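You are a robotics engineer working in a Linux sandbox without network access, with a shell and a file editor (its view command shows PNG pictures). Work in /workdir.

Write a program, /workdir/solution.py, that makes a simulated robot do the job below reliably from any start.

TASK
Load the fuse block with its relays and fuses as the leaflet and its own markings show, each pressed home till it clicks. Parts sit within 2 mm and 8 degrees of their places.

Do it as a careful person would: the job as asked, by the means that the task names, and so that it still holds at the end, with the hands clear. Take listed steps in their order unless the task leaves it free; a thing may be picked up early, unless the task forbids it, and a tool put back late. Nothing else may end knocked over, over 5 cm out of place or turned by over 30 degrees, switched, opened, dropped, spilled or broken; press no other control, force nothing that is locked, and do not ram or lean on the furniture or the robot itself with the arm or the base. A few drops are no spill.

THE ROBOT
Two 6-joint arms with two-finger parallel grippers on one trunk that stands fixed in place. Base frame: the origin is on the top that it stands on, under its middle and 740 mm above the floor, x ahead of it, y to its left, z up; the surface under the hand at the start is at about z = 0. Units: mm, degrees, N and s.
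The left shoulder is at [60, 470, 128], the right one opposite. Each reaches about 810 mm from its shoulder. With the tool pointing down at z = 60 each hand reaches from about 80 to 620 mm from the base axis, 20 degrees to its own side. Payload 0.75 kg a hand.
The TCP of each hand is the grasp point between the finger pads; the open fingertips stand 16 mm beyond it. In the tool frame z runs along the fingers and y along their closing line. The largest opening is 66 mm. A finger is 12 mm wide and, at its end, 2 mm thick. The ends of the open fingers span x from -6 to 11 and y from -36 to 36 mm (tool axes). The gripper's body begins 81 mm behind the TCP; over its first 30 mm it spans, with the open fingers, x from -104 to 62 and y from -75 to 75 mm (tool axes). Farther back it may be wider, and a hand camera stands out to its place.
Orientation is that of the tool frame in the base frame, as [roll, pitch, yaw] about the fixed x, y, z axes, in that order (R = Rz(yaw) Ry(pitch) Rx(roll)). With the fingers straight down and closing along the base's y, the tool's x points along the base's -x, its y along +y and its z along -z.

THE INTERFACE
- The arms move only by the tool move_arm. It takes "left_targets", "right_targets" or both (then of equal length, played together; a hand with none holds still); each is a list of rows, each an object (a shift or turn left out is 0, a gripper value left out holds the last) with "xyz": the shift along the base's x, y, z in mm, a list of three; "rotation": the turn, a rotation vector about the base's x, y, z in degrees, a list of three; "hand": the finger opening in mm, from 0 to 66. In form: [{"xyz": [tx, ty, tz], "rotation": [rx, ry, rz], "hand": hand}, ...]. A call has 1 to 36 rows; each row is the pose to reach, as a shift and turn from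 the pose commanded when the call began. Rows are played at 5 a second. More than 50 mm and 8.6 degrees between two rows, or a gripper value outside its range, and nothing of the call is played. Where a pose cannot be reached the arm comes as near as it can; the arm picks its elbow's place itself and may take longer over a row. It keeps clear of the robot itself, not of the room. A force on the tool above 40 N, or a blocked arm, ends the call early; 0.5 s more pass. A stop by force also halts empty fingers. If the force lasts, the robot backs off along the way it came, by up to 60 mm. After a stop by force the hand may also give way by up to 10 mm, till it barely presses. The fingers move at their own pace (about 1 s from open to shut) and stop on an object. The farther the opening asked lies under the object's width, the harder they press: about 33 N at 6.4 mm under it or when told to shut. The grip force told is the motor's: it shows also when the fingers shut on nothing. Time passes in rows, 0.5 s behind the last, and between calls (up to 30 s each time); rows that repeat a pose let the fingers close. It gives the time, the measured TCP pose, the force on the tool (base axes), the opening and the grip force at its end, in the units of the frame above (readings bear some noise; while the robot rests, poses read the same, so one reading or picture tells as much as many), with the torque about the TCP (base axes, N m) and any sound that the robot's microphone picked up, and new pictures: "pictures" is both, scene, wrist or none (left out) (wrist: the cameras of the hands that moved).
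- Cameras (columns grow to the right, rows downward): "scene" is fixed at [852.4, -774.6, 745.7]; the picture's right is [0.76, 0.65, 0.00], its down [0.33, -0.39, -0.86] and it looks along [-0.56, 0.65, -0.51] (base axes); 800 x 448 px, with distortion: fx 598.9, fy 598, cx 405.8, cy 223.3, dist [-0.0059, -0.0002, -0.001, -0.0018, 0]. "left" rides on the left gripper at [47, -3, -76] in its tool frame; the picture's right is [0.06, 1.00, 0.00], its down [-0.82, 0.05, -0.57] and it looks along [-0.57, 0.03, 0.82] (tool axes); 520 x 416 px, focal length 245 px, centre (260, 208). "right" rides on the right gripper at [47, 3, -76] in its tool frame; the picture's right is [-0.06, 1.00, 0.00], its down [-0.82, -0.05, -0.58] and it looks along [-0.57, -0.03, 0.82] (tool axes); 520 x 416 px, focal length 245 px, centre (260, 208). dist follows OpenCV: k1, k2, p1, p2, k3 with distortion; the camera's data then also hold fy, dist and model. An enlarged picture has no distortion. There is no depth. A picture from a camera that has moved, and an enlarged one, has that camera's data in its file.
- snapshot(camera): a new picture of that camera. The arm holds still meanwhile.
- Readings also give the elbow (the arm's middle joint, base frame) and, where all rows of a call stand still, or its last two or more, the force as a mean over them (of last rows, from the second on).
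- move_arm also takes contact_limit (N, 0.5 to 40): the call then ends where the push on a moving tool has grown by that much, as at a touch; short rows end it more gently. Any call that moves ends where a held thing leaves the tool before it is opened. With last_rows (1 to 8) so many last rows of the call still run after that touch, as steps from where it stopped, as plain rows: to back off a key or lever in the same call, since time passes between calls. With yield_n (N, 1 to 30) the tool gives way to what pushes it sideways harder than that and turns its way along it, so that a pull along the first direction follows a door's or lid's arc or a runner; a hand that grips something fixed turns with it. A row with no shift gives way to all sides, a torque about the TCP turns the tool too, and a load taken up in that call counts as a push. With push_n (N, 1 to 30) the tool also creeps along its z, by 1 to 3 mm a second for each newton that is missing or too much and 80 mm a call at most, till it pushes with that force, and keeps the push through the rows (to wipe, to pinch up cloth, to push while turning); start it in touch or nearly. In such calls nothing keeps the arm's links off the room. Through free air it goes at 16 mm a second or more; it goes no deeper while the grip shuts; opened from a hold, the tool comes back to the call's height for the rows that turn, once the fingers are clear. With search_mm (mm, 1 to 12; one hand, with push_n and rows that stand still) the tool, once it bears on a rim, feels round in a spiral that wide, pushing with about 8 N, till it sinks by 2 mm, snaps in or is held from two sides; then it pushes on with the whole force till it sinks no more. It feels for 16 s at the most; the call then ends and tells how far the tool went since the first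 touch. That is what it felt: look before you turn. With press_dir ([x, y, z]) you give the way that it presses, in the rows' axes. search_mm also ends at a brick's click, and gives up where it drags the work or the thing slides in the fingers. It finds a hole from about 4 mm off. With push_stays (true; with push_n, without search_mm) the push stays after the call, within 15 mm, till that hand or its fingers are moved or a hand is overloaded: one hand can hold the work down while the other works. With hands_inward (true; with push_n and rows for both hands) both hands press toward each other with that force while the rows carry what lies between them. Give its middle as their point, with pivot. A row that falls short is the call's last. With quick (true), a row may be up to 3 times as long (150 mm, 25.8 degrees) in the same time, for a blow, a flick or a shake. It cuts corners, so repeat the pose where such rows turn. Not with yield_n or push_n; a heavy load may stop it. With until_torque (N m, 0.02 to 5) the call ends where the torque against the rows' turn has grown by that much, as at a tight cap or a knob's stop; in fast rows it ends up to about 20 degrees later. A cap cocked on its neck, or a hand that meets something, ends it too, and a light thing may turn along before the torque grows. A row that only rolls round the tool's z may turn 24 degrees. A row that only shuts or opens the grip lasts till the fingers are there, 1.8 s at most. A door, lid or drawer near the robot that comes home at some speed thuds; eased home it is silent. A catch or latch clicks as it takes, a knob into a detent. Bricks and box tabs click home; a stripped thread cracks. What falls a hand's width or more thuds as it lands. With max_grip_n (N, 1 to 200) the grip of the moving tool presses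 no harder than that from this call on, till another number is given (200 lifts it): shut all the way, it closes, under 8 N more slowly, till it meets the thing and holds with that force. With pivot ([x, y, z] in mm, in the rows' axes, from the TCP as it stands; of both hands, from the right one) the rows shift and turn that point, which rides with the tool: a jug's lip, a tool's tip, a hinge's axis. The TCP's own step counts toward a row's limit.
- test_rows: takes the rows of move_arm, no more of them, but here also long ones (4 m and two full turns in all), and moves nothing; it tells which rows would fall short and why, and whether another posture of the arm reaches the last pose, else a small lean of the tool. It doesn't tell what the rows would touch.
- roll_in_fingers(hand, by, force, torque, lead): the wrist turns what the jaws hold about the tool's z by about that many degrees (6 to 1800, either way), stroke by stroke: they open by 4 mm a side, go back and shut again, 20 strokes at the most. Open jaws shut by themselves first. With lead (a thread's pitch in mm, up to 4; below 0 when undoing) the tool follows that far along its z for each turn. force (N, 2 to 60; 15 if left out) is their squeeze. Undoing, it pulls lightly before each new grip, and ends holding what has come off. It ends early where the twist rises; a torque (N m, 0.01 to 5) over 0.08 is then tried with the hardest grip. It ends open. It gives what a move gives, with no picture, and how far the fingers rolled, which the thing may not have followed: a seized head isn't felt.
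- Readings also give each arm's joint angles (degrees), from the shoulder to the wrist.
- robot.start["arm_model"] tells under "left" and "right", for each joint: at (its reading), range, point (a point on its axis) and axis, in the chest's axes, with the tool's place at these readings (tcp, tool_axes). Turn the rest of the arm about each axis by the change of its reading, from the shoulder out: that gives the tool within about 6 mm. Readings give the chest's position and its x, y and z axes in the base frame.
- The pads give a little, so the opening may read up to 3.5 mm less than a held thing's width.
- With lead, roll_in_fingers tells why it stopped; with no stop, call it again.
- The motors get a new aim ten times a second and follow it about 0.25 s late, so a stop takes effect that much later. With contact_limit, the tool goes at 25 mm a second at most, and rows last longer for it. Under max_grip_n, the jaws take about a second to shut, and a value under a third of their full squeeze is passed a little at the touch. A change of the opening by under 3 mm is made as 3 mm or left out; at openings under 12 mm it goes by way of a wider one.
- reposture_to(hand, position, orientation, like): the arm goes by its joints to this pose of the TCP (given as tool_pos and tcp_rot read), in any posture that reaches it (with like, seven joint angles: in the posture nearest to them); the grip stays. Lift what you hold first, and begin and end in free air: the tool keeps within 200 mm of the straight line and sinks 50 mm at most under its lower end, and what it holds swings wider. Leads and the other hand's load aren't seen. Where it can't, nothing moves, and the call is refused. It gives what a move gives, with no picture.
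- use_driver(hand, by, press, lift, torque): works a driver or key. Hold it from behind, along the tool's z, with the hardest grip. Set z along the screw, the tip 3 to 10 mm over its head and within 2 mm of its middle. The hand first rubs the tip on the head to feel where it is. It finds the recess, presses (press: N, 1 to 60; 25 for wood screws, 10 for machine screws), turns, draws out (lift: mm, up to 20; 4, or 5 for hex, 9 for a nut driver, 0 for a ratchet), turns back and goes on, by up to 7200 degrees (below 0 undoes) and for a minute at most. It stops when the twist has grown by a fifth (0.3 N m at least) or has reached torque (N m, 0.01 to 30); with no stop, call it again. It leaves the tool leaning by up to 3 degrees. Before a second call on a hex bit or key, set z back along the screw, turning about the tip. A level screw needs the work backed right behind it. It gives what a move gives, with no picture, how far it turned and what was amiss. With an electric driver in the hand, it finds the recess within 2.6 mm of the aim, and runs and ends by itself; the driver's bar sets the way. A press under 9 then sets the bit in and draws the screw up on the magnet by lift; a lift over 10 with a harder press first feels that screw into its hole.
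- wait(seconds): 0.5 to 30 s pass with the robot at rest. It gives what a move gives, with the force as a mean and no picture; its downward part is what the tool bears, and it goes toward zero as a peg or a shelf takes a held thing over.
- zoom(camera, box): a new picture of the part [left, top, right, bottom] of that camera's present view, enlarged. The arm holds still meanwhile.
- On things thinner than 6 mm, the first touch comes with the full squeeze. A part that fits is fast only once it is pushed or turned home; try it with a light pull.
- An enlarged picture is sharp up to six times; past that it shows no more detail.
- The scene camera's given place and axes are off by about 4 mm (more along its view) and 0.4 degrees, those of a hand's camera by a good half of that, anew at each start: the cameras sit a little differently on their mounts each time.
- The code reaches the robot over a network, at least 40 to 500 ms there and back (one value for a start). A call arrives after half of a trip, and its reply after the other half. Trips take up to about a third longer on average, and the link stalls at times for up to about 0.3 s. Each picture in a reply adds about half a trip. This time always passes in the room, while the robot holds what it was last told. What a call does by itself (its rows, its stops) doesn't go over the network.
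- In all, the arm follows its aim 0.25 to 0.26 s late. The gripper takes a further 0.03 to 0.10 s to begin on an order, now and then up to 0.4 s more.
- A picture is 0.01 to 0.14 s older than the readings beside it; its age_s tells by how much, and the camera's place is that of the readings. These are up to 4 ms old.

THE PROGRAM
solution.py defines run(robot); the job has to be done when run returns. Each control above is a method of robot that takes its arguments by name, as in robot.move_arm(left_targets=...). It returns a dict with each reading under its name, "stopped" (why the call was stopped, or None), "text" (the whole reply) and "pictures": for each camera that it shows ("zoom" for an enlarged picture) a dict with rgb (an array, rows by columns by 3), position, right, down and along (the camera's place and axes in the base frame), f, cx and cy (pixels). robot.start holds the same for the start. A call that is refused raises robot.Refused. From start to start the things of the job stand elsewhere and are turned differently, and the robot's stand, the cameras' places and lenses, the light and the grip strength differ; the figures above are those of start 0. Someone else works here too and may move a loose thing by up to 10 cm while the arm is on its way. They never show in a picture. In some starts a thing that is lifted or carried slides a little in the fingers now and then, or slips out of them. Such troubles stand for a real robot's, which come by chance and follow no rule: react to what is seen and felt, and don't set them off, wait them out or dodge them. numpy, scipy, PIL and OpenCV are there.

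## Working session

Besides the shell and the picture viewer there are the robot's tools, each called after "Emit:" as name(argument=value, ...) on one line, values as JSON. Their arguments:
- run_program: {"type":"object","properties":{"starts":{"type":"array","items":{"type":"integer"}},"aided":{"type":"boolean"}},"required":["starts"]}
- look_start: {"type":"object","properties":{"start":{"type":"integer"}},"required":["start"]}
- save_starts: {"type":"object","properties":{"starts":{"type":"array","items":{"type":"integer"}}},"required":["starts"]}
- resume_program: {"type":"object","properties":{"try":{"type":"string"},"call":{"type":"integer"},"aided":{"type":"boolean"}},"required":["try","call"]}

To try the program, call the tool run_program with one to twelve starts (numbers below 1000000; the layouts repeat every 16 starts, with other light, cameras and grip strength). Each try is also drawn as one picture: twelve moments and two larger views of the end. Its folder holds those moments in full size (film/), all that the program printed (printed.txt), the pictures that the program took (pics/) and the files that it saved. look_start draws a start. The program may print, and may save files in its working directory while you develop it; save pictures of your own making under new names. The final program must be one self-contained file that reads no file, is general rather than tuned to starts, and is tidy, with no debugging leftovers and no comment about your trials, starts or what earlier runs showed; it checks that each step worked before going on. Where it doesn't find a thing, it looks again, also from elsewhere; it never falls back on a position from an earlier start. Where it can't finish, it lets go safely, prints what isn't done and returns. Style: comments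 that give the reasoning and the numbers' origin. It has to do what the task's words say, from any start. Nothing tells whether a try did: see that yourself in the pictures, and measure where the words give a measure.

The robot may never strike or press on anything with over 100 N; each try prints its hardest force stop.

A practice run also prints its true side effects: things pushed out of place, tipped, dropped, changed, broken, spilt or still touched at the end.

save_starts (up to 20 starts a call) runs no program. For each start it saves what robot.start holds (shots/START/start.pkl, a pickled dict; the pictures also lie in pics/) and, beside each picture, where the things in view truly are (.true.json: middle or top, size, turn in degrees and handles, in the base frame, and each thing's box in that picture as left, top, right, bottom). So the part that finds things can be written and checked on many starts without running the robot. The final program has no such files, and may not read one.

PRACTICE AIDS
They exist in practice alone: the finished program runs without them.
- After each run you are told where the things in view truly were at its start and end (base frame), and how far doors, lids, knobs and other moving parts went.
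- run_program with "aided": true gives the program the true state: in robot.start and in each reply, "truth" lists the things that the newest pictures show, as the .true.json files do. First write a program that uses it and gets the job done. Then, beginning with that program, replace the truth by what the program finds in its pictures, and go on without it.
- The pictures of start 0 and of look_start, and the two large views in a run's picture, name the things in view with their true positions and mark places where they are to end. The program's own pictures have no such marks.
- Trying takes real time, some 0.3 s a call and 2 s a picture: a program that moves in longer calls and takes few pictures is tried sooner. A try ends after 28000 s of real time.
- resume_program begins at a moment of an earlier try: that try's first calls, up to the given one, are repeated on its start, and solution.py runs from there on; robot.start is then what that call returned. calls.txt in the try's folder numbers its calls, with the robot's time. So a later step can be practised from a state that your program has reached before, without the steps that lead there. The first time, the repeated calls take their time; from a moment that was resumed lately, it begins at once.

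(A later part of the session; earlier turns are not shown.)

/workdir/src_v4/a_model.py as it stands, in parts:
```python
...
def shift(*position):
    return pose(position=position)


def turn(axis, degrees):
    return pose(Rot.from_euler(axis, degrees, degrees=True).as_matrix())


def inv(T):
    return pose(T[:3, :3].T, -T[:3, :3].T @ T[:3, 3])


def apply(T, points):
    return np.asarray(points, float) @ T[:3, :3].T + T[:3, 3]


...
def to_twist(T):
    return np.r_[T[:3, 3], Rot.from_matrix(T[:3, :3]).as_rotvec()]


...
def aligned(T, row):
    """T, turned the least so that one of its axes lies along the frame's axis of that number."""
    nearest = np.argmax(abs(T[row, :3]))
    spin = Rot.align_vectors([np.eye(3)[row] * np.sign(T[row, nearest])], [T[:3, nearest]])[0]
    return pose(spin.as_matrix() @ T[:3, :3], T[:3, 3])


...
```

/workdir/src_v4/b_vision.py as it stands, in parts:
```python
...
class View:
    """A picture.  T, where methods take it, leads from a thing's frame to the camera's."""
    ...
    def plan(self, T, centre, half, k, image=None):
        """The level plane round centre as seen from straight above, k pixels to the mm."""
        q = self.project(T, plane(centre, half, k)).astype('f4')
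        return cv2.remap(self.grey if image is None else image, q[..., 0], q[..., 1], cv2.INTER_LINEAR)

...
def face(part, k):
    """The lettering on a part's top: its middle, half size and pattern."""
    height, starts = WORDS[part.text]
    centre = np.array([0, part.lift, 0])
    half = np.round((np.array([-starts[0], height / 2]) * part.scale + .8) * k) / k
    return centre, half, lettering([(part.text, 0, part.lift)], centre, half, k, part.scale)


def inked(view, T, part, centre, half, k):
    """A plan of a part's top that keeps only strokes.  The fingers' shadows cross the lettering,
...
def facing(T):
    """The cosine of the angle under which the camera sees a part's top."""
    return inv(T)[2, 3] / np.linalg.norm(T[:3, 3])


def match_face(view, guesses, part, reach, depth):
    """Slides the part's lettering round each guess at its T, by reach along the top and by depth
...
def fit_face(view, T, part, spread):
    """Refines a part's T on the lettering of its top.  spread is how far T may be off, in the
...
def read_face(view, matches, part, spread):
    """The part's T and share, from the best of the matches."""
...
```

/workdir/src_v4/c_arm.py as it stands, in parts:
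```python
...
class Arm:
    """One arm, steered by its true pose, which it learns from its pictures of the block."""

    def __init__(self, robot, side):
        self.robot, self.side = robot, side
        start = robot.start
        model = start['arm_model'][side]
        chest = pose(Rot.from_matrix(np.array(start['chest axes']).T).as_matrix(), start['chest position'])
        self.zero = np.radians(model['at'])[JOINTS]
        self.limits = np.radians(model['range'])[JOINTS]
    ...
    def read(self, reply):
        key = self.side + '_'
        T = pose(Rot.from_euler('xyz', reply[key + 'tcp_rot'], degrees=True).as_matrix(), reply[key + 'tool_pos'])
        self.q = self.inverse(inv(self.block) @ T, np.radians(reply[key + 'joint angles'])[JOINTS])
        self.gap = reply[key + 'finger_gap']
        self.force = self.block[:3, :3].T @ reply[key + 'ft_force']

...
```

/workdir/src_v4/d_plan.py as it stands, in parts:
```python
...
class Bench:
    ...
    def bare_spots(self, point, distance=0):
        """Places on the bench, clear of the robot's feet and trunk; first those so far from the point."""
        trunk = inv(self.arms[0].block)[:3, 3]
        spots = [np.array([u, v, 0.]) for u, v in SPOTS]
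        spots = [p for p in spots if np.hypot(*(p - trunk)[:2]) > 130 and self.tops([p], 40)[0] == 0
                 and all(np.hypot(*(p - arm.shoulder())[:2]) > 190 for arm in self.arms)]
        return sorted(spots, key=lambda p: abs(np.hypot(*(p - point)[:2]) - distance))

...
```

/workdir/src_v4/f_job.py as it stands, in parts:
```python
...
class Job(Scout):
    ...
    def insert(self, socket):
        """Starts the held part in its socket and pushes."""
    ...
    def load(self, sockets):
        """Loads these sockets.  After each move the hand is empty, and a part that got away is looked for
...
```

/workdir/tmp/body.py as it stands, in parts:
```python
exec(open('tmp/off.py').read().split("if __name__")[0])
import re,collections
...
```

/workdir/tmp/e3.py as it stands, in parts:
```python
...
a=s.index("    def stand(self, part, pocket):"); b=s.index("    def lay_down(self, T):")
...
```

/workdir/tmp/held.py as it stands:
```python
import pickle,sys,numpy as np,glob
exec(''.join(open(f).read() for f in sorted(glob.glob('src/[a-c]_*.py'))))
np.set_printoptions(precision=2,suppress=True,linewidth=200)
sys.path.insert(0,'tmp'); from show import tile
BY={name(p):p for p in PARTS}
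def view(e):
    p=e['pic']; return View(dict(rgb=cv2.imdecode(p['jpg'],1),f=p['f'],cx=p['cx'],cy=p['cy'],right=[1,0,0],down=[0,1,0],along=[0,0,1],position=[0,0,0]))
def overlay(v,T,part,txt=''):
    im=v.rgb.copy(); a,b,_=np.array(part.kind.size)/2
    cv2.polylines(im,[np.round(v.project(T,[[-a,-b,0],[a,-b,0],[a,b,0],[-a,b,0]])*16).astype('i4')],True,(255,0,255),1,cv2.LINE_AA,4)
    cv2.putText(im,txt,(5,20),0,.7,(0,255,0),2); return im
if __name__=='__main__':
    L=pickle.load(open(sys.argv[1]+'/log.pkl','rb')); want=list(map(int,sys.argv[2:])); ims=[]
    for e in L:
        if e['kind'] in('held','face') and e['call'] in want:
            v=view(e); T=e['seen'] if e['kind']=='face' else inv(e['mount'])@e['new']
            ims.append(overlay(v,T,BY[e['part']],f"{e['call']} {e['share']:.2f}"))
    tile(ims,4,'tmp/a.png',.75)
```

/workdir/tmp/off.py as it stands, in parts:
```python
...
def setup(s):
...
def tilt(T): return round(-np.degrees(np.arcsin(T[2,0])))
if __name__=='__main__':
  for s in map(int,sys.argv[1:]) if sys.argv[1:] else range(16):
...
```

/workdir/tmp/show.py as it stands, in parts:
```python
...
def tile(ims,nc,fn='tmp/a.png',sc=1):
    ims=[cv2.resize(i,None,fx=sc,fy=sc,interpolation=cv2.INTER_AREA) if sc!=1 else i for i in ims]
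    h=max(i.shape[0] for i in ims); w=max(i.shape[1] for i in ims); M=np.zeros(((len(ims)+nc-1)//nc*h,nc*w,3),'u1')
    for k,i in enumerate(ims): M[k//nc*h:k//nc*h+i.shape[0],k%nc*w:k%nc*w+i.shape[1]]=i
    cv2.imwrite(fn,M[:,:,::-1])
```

View /workdir/runs/024_start40/film.png

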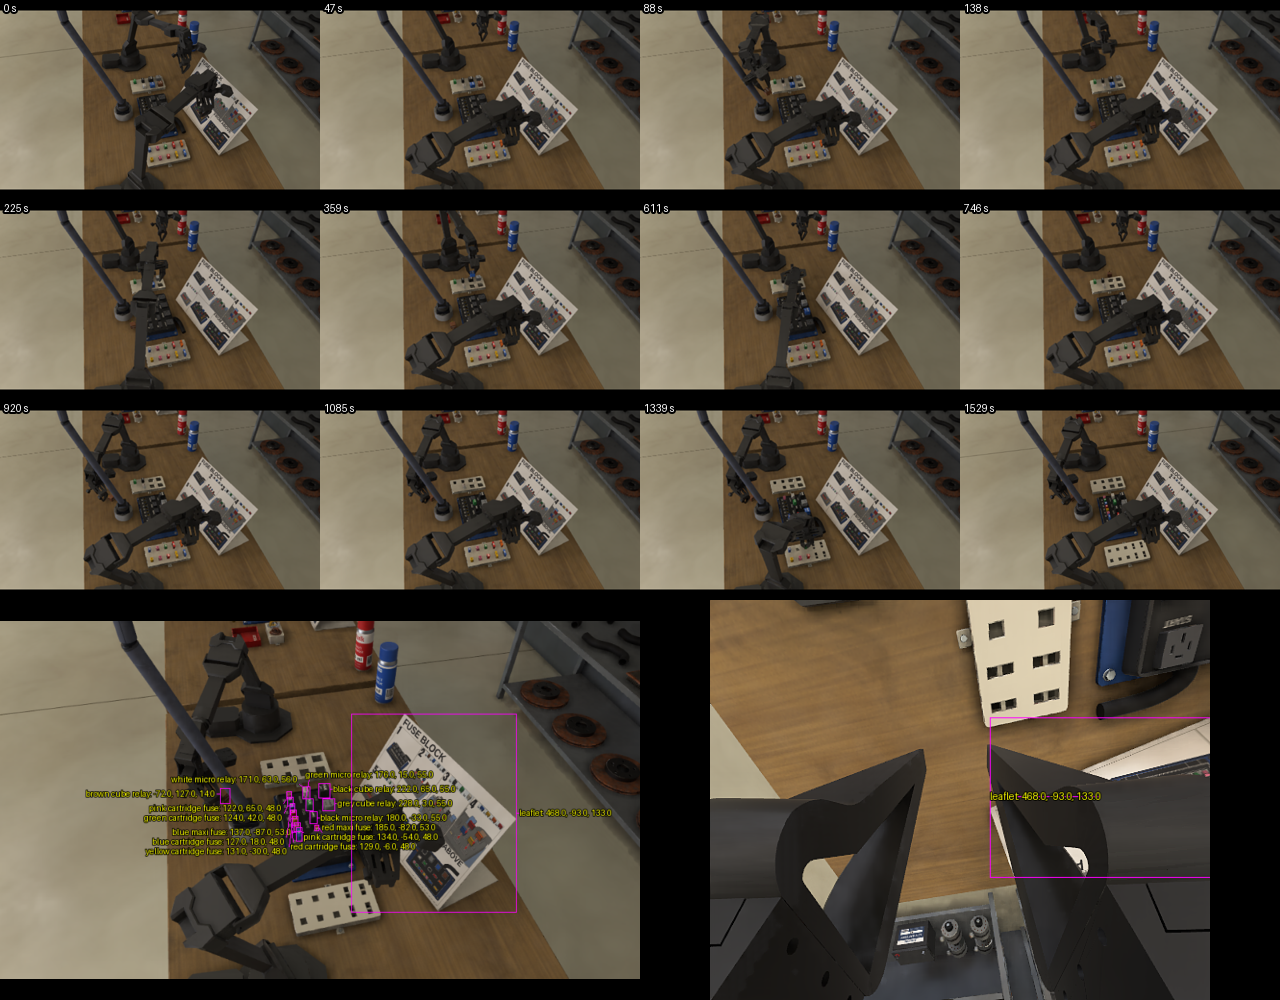

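```bash
cd /workdir && cat > tmp/clut.py <<'EOF'
exec(open('tmp/off.py').read().split("if __name__")[0]); sys.path.insert(0,'tmp'); from show import tile
ims=[]
for s in range(16):
    job=setup(s); v=View(job.robot.start['pictures']['scene']); k=.22
    P=v.plan(inv(v.given)@turn('z',-90)@turn('x',180),(0,-300,0),(900,500),k,v.rgb).copy()
    px=lambda p:(int((900-p[1])*k),int((800-p[0])*k))
    for p in job.bench.bare_spots(np.zeros(3)): cv2.circle(P,px(apply(job.arms[0].block,p)),2,(0,255,0),-1)
    cv2.putText(P,str(s),(5,20),0,.7,(0,255,0),2); ims.append(P)
tile(ims,4)
EOF
python tmp/clut.py
```

```text
(no output)
```

View /workdir/tmp/a.png

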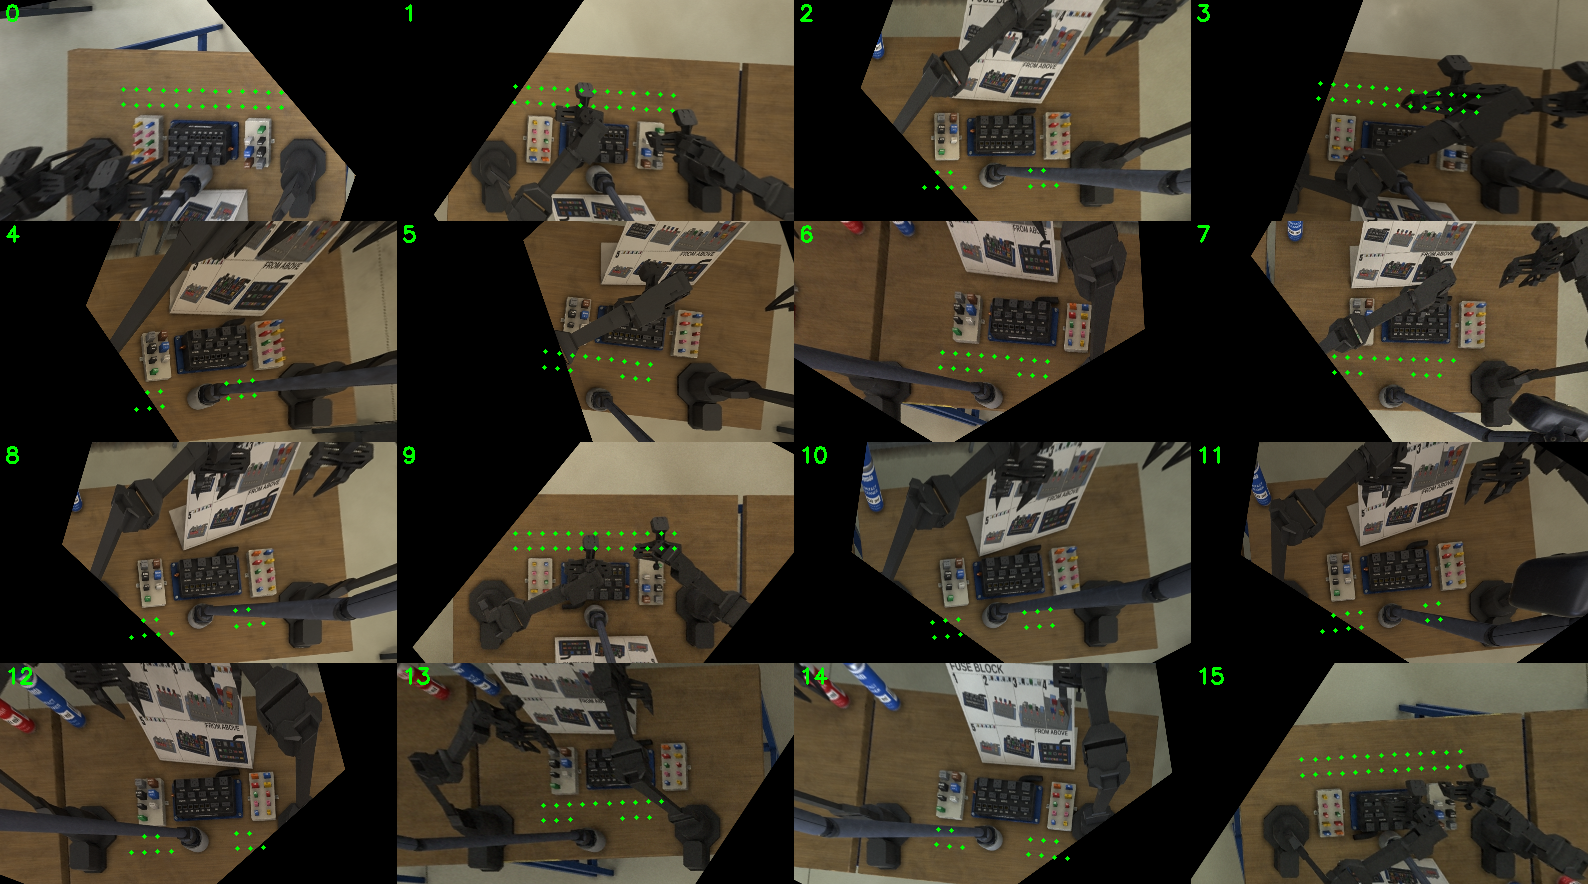

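```bash
cd /workdir && cat > tmp/h4.py <<'EOF'
import sys,time; sys.path.insert(0,'tmp')
exec(open('tmp/held.py').read().split("if __name__")[0])
E=pickle.load(open('tmp/badheld.pkl','rb')); ims=[]
for e in E:
    v=view(e); part=BY[e['part']]; square=aligned(e['hold'],1); closing=abs(square[1,:3])>.5
    spread=np.r_[np.where(closing,3,6),np.where(closing,8,.4)]; t0=time.time()
    g=[inv(e['mount'])@shift(0,0,8)@turn('y',s)@shift(0,0,-8)@square@shift(0,0,-d) for s in range(-48,49,6) for d in (0,12)]
    m=match_face(v,[T for T in g if facing(T)>.05],part,12,6)
    seen,share=read_face(v,m,part,spread); d=to_twist(inv(e['hold'])@e['mount']@seen)
    print([round(x[0],2) for x in m[:4]],round(share,2),d[:3],np.degrees(d[3:]),time.time()-t0)
    ims.append(overlay(v,seen,part,f'{share:.2f}'))
    if e is E[-1]:
        for s,T in m[:4]:
            T2,sh=fit_face(v,T,part,spread); print(s,to_twist(inv(e['hold'])@e['mount']@T),sh,to_twist(inv(e['hold'])@e['mount']@T2))
        c,h,ink=face(part,6); I=inked(v,m[0][1],part,c,h,6); ims.append(cv2.cvtColor(cv2.resize((np.vstack([I/I.max(),ink])*255).astype('u1'),None,fx=3,fy=3),cv2.COLOR_GRAY2RGB))
tile(ims[3:],3,'tmp/a.png',.9)
EOF
python tmp/h4.py
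```

```text
[0.4, 0.4, 0.39, 0.39] 0.19 [ 0.26 -0.25  1.93] [ 0.18 -6.44 -0.43] 0.34147095680236816
[0.84, 0.84, 0.83, 0.82] 0.95 [5.89 2.92 1.74] [-0.08 37.76 -0.15] 0.29473114013671875
[0.81, 0.8, 0.79, 0.79] 0.95 [13.53  1.68 -0.39] [-0.37 73.94  0.04] 0.3128385543823242
[0.35, 0.35, 0.34, 0.34] 0 [87.47 -0.97 31.88] [ 79.48 -86.   -58.98] 0.19620585441589355
[0.88, 0.82, 0.81, 0.77] 0.95 [  1.     4.56 -17.93] [0.36 3.16 0.23] 0.24328994750976562
0.8752185702323914 [ -3.25   3.98 -13.73   0.     0.1    0.  ] 0.94867235 [  1.     4.56 -17.93   0.01   0.06   0.  ]
0.8202662467956543 [ -0.94   4.28 -15.98   0.     0.1    0.  ] 0.94864595 [  1.02   4.56 -17.95   0.01   0.05   0.  ]
0.8131789565086365 [ -5.56   3.69 -11.47   0.     0.1    0.  ] 0.9486752 [  0.99   4.56 -17.92   0.01   0.06   0.  ]
0.7719460129737854 [-11.4    2.89  -5.66   0.     0.21   0.  ] 0.94874334 [  0.92   4.55 -17.85   0.01   0.06   0.  ]
```

View /workdir/tmp/a.png

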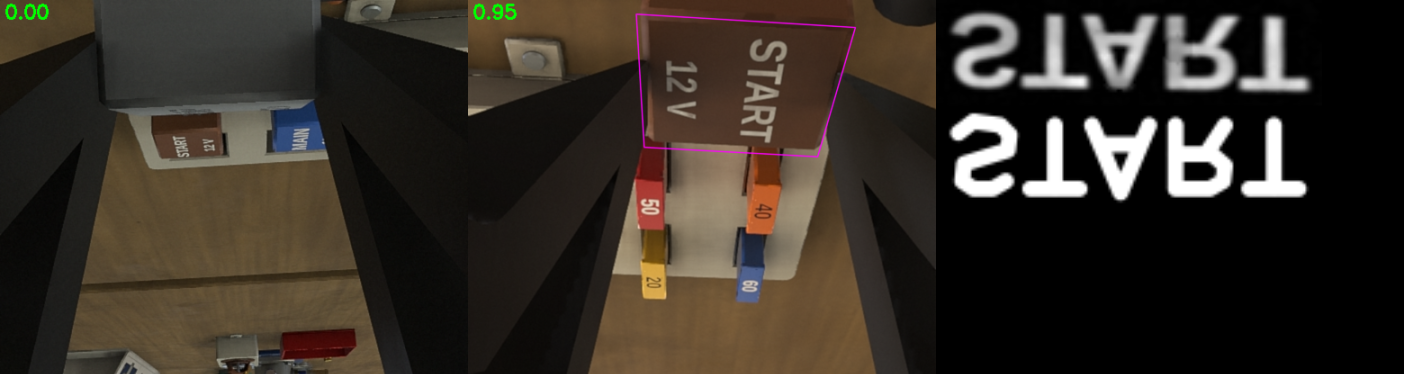

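```bash
cd /workdir && ls && wc -l src/* && cat build.py && cat src/a_model.py
```

```text
build.py
dev
pics
runs
shots
solution.py
src
src_v1
src_v2
src_v3
src_v4
start0
tmp
  223 src/a_model.py
  281 src/b_vision.py
  287 src/c_arm.py
  189 src/d_plan.py
  211 src/e_find.py
  301 src/f_job.py
   24 src/z_debug.py
 1516 total
import sys,glob,re
src=''.join(open(f).read() for f in sorted(glob.glob('src/[a-y]_*.py')))
if 'final' in sys.argv:
    src=''.join(l for l in src.splitlines(True) if not l.rstrip().endswith('#D'))
else: src+=open('src/z_debug.py').read()
for extra in sys.argv[1:]:
    if extra.endswith('.py'): src+=open(extra).read()
compile(src,'solution.py','exec'); open('solution.py','w').write(src); print(len(src.splitlines()),'lines')
"""Load the fuse block: cube relays, micro relays, maxi fuses, cartridge fuses.

The arms read their pose several millimetres and degrees wrong, so all that
matters is measured in the hand's own camera: the block by the lettering on its
deck, a part by the lettering on its top.

Lengths are in mm.  Poses are 4x4 matrices in the block's frame: the origin is
on the bench under the block's middle, u runs along the lettering, v up the
lettering and z up.  A part's frame lies in the middle of its top face.
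"""
from collections import namedtuple
from functools import lru_cache

import cv2
import numpy as np
from scipy.linalg import block_diag
from scipy.spatial.transform import Rotation as Rot

# ------------------------------------------------------------------ the product
# The sizes in this section were measured on the block and its parts.

# size: along u, v and z, blades included.  body: its height without them.  stored, seated:
# the height of the top in a tray and when home.  mouth: the height of the socket's opening.
# push: the newtons with which it is started there; a relay's long blades jam under more.
Kind = namedtuple('Kind', 'name size body stored seated mouth push')
CUBE = Kind('cube relay', (28, 28, 37), 26, 40.2, 73.3, 46, 11)
MICRO = Kind('micro relay', (23, 15.5, 37), 26, 40.2, 73.3, 46, 11)
MAXI = Kind('maxi fuse', (29, 9, 33), 21, 36.1, 69.3, 46, 20)
CARTRIDGE = Kind('cartridge fuse', (14, 12, 27), 27, 37.1, 61.3, 42, 20)
STEPS = (CUBE, MICRO, MAXI, CARTRIDGE)  # the leaflet's steps 2 to 5

# ink: 1 for light lettering, -1 for dark.  scale: the lettering's size along u
# and v against the same word on the deck.  lift: how far up v it is centred.
Part = namedtuple('Part', 'kind text colour ink scale lift')
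PARTS = (
    Part(CUBE, 'FAN', 'black', 1, (1.061, 1.070), 3.5),
    Part(CUBE, 'PUMP', 'grey', -1, (.829, .815), 3.5),
    Part(CUBE, 'MAIN', 'blue', 1, (.831, .837), 3.5),
    Part(CUBE, 'START', 'brown', 1, (.825, .835), 3.5),
    Part(MICRO, 'HORN', 'white', -1, (.666, .649), .3),
    Part(MICRO, 'FOG', 'green', 1, (.792, .786), .3),
    Part(MICRO, 'WIPE', 'black', 1, (.665, .667), .3),
    Part(MAXI, '20', 'yellow', -1, (.826, .825), 0),
    Part(MAXI, '40', 'orange', -1, (.827, .821), 0),
    Part(MAXI, '50', 'red', 1, (.838, .831), 0),
    Part(MAXI, '60', 'blue', 1, (.840, .819), 0),
    Part(CARTRIDGE, '20', 'blue', 1, (.972, .967), 0),
    Part(CARTRIDGE, '30', 'pink', -1, (.961, .960), 0),
    Part(CARTRIDGE, '40', 'green', 1, (.973, .967), 0),
    Part(CARTRIDGE, '50', 'red', 1, (.973, .964), 0),
    Part(CARTRIDGE, '60', 'yellow', -1, (.978, .955), 0),
)
COLOURS = {  # as the hands' cameras see them
    'black': (37, 35, 32), 'grey': (88, 82, 78), 'white': (144, 128, 112), 'brown': (72, 47, 33),
    'red': (129, 34, 27), 'orange': (159, 72, 23), 'yellow': (150, 113, 17), 'green': (44, 89, 45),
    'blue': (41, 65, 115), 'pink': (156, 80, 95),
}

# Each socket takes the part that bears the word printed beside it on the deck.
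Socket = namedtuple('Socket', 'part u v label_v')
DECK = 34.0
SOCKETS = tuple(
    Socket(next(p for p in PARTS if (p.kind, p.text) == (kind, text)), first + pitch * i, v, label_v)
    for kind, words, first, pitch, v, label_v in (
        (CUBE, 'FAN PUMP MAIN START', -93, 62, 50, 27.1),
        (MICRO, 'HORN FOG WIPE', -96, 48, -1, -17.65),
        (MAXI, '50 40', 50, 48, -1, -14.4),
        (MAXI, '60 20', 50, 48, -49, -62.4),
        (CARTRIDGE, '30 40 20 50 60 30', -104, 24, -49, -63.87))
    for i, text in enumerate(words.split()))
LABELS = tuple((s.part.text, s.u, s.label_v) for s in SOCKETS)

TRAYS, TRAY_TOP = ((-250, -5), (250, -5)), 18.5  # bolted down off the block's two ends
FIXTURES = (  # boxes that the hands keep out of: u, v, half length, half width, top
    (0, 0, 157, 88, 7), (0, 0, 128, 78, DECK), (105, 95, 55, 20, 26),  # the block's plate, body and cable
    *((s.u, s.v, s.part.kind.size[0] / 2 + 3, s.part.kind.size[1] / 2 + 3, s.part.kind.mouth) for s in SOCKETS),
    *((u, v, 52, 100, TRAY_TOP) for u, v in TRAYS),
    *((0, 322 + back, 260, 200, 20 + 2 * back) for back in range(0, 140, 10)),  # the leaflet leans back behind
)

# The typeface as strokes (points x,y; capitals are 20 high, strokes 4 wide).
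GLYPHS = {
    'A': '1.5,1.5 9,19 16.5,1.5; 5,6.5 13,6.5',
    'E': '14,18 2.5,18 2,2 15,2; 2,10 13.5,10',
    'F': '2,1.5 2,18 12.5,18; 2,9 12.5,9',
    'G': '16.5,15.5 13,18 8,18 3.5,16 2,10.5 3.5,4 7.5,1.5 13,2 17.5,3.5 17.5,9 12,9',
    'H': '2.5,1.5 2.5,18; 14.5,1.5 14.5,18; 1.5,10 15.5,10',
    'I': '2,1.5 2,18',
    'M': '1.5,1.5 3,18.5 10,2 17,18.5 18.5,1.5',
    'N': '2,1.5 2.5,18.5 15,1 15,18',
    'O': '8.5,18 4,16 2,10 4,3.5 9.5,1.5 16,3.5 18,10 16,16 11,18 8.5,18',
    'P': '2,1.5 2,18 10.5,18 14,16 14,11.5 11,9 1.5,8.5',
    'R': '2,1.5 2,18 11,18 14.5,16 15,12 11.5,9 2,9; 10,9 15,1.5',
    'S': '14.5,16 11,18 6,18 3,16 3.5,11.5 15,8 15.5,4 13,1.5 6,0.5 2,3.5',
    'T': '2,18 15,18; 8.5,18 8.5,1.5',
    'U': '2,18 2,5 4.5,2.5 9,1.5 13,2.5 15,5.5 15,18',
    'W': '2.5,18 7.5,1 13.5,18.5 19.5,1 24.5,18',
    '0': '5,18 3,16 2,8.5 3.5,3 7,1.5 10.5,3 12,9 11,16 9,18 5,18',
    '2': '2.5,16 5.5,18 9.5,18 11.5,15.5 11,12 3,4.5 1.5,2 12.5,2',
    '3': '2,16 6,18.5 11,17 11.5,13 6.5,10 12,7.5 11.5,2.5 5,1.5 1.5,4.5',
    '4': '11.5,1.5 11,18.5 1.5,6 14.5,5.5',
    '5': '11,18 3,18 2.5,10 8.5,11.5 12.5,9 11.5,3 6,1.5 2,4',
    '6': '11,17 6.5,18.5 3.5,16.5 2,10 3.5,3 8,1.5 12,3.5 12,9.5 8.5,11.5 2.5,10',
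}
# A word on the deck: its height, and where each letter begins, from its middle.
WORDS = {
    'FAN': (7.40, (-9.99, -4.27, 3.62)),
    'PUMP': (6.58, (-12.92, -6.77, .01, 7.79)),
    'MAIN': (7.43, (-12.94, -4.35, 3.51, 6.33)),
    'START': (5.70, (-13.34, -7.97, -3.20, 2.91, 8.42)),
    'HORN': (6.72, (-13.15, -6.77, .75, 7.26)),
    'FOG': (7.50, (-10.67, -4.70, 3.45)),
    'WIPE': (7.54, (-13.71, -2.89, -.06, 6.87)),
    '40': (7.48, (-6.02, .15)),
    **{text: (7.48, (-5.62, .15)) for text in ('20', '30', '50', '60')},
}


class Trouble(Exception):
    """A step did not work out; the text says which."""


def name(part):
    return f'{part.colour} {part.kind.name} {part.text}'


# ------------------------------------------------------------------------ poses

def pose(rotation=np.eye(3), position=(0, 0, 0)):
    T = np.eye(4)
    T[:3, :3], T[:3, 3] = rotation, position
    return T


def shift(*position):
    return pose(position=position)


def turn(axis, degrees):
    return pose(Rot.from_euler(axis, degrees, degrees=True).as_matrix())


def inv(T):
    return pose(T[:3, :3].T, -T[:3, :3].T @ T[:3, 3])


def apply(T, points):
    return np.asarray(points, float) @ T[:3, :3].T + T[:3, 3]


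def from_twist(x):
    """The pose for a shift x[:3] and a rotation vector x[3:] (radians)."""
    return pose(cv2.Rodrigues(np.array(x[3:], float))[0], x[:3])


def to_twist(T):
    return np.r_[T[:3, 3], Rot.from_matrix(T[:3, :3]).as_rotvec()]


def difference(B, A):
    """The shift and the rotation vector that lead from A to B."""
    return np.r_[B[:3, 3] - A[:3, 3], to_twist(B @ inv(A))[3:]]


def between(A, B, mm, degrees):
    """Poses on the straight way from A to B, at most so far apart; B is the last."""
    way, spin = difference(B, A).reshape(2, 3)
    n = int(max(np.linalg.norm(way) / mm, np.degrees(np.linalg.norm(spin)) / degrees)) + 1
    return [pose(cv2.Rodrigues(spin * i / n)[0] @ A[:3, :3], A[:3, 3] + way * i / n) for i in range(1, n + 1)]


def angle(A, B):
    """The turn from one pose to the other, in degrees."""
    return np.degrees(np.arccos(np.clip((np.trace(A[:3, :3].T @ B[:3, :3]) - 1) / 2, -1, 1)))


def apart(a, b):
    """The level distance between points."""
    return np.linalg.norm(np.asarray(a)[..., :2] - np.asarray(b)[..., :2], axis=-1)


def at_height(T, z):
    return shift(0, 0, z - T[2, 3]) @ T


def aligned(T, row):
    """T, turned the least so that one of its axes lies along the frame's axis of that number."""
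    nearest = np.argmax(abs(T[row, :3]))
    spin = Rot.align_vectors([np.eye(3)[row] * np.sign(T[row, nearest])], [T[:3, nearest]])[0]
    return pose(spin.as_matrix() @ T[:3, :3], T[:3, 3])


def level(T):
    return angle(T, aligned(T, 2)) < 7


def settled(T):
    """A part's measured pose, made level unless it clearly leans."""
    return aligned(T, 2) if level(T) else T


def standing(T):
    return T[2, 2] > .9


def seat(socket):
    return shift(socket.u, socket.v, socket.part.kind.seated)


def in_socket(socket, T):
    """Whether a part with this pose has been started in the socket, the right way round."""
    kind, miss = socket.part.kind, (T - seat(socket))[:3, 3]
    return np.hypot(*miss[:2]) < 4 and angle(T, seat(socket)) < 15 and T[2, 3] < kind.mouth + kind.size[2]


def corners(kind, T):
    u, v = np.array(kind.size[:2]) / 2
    return apply(T, [(a, b, c) for a in (-u, u) for b in (-v, v) for c in (0, -kind.body)])


ON_ITS_SIDES = (turn('x', 90), turn('x', -90), turn('y', 90), turn('y', -90))
```

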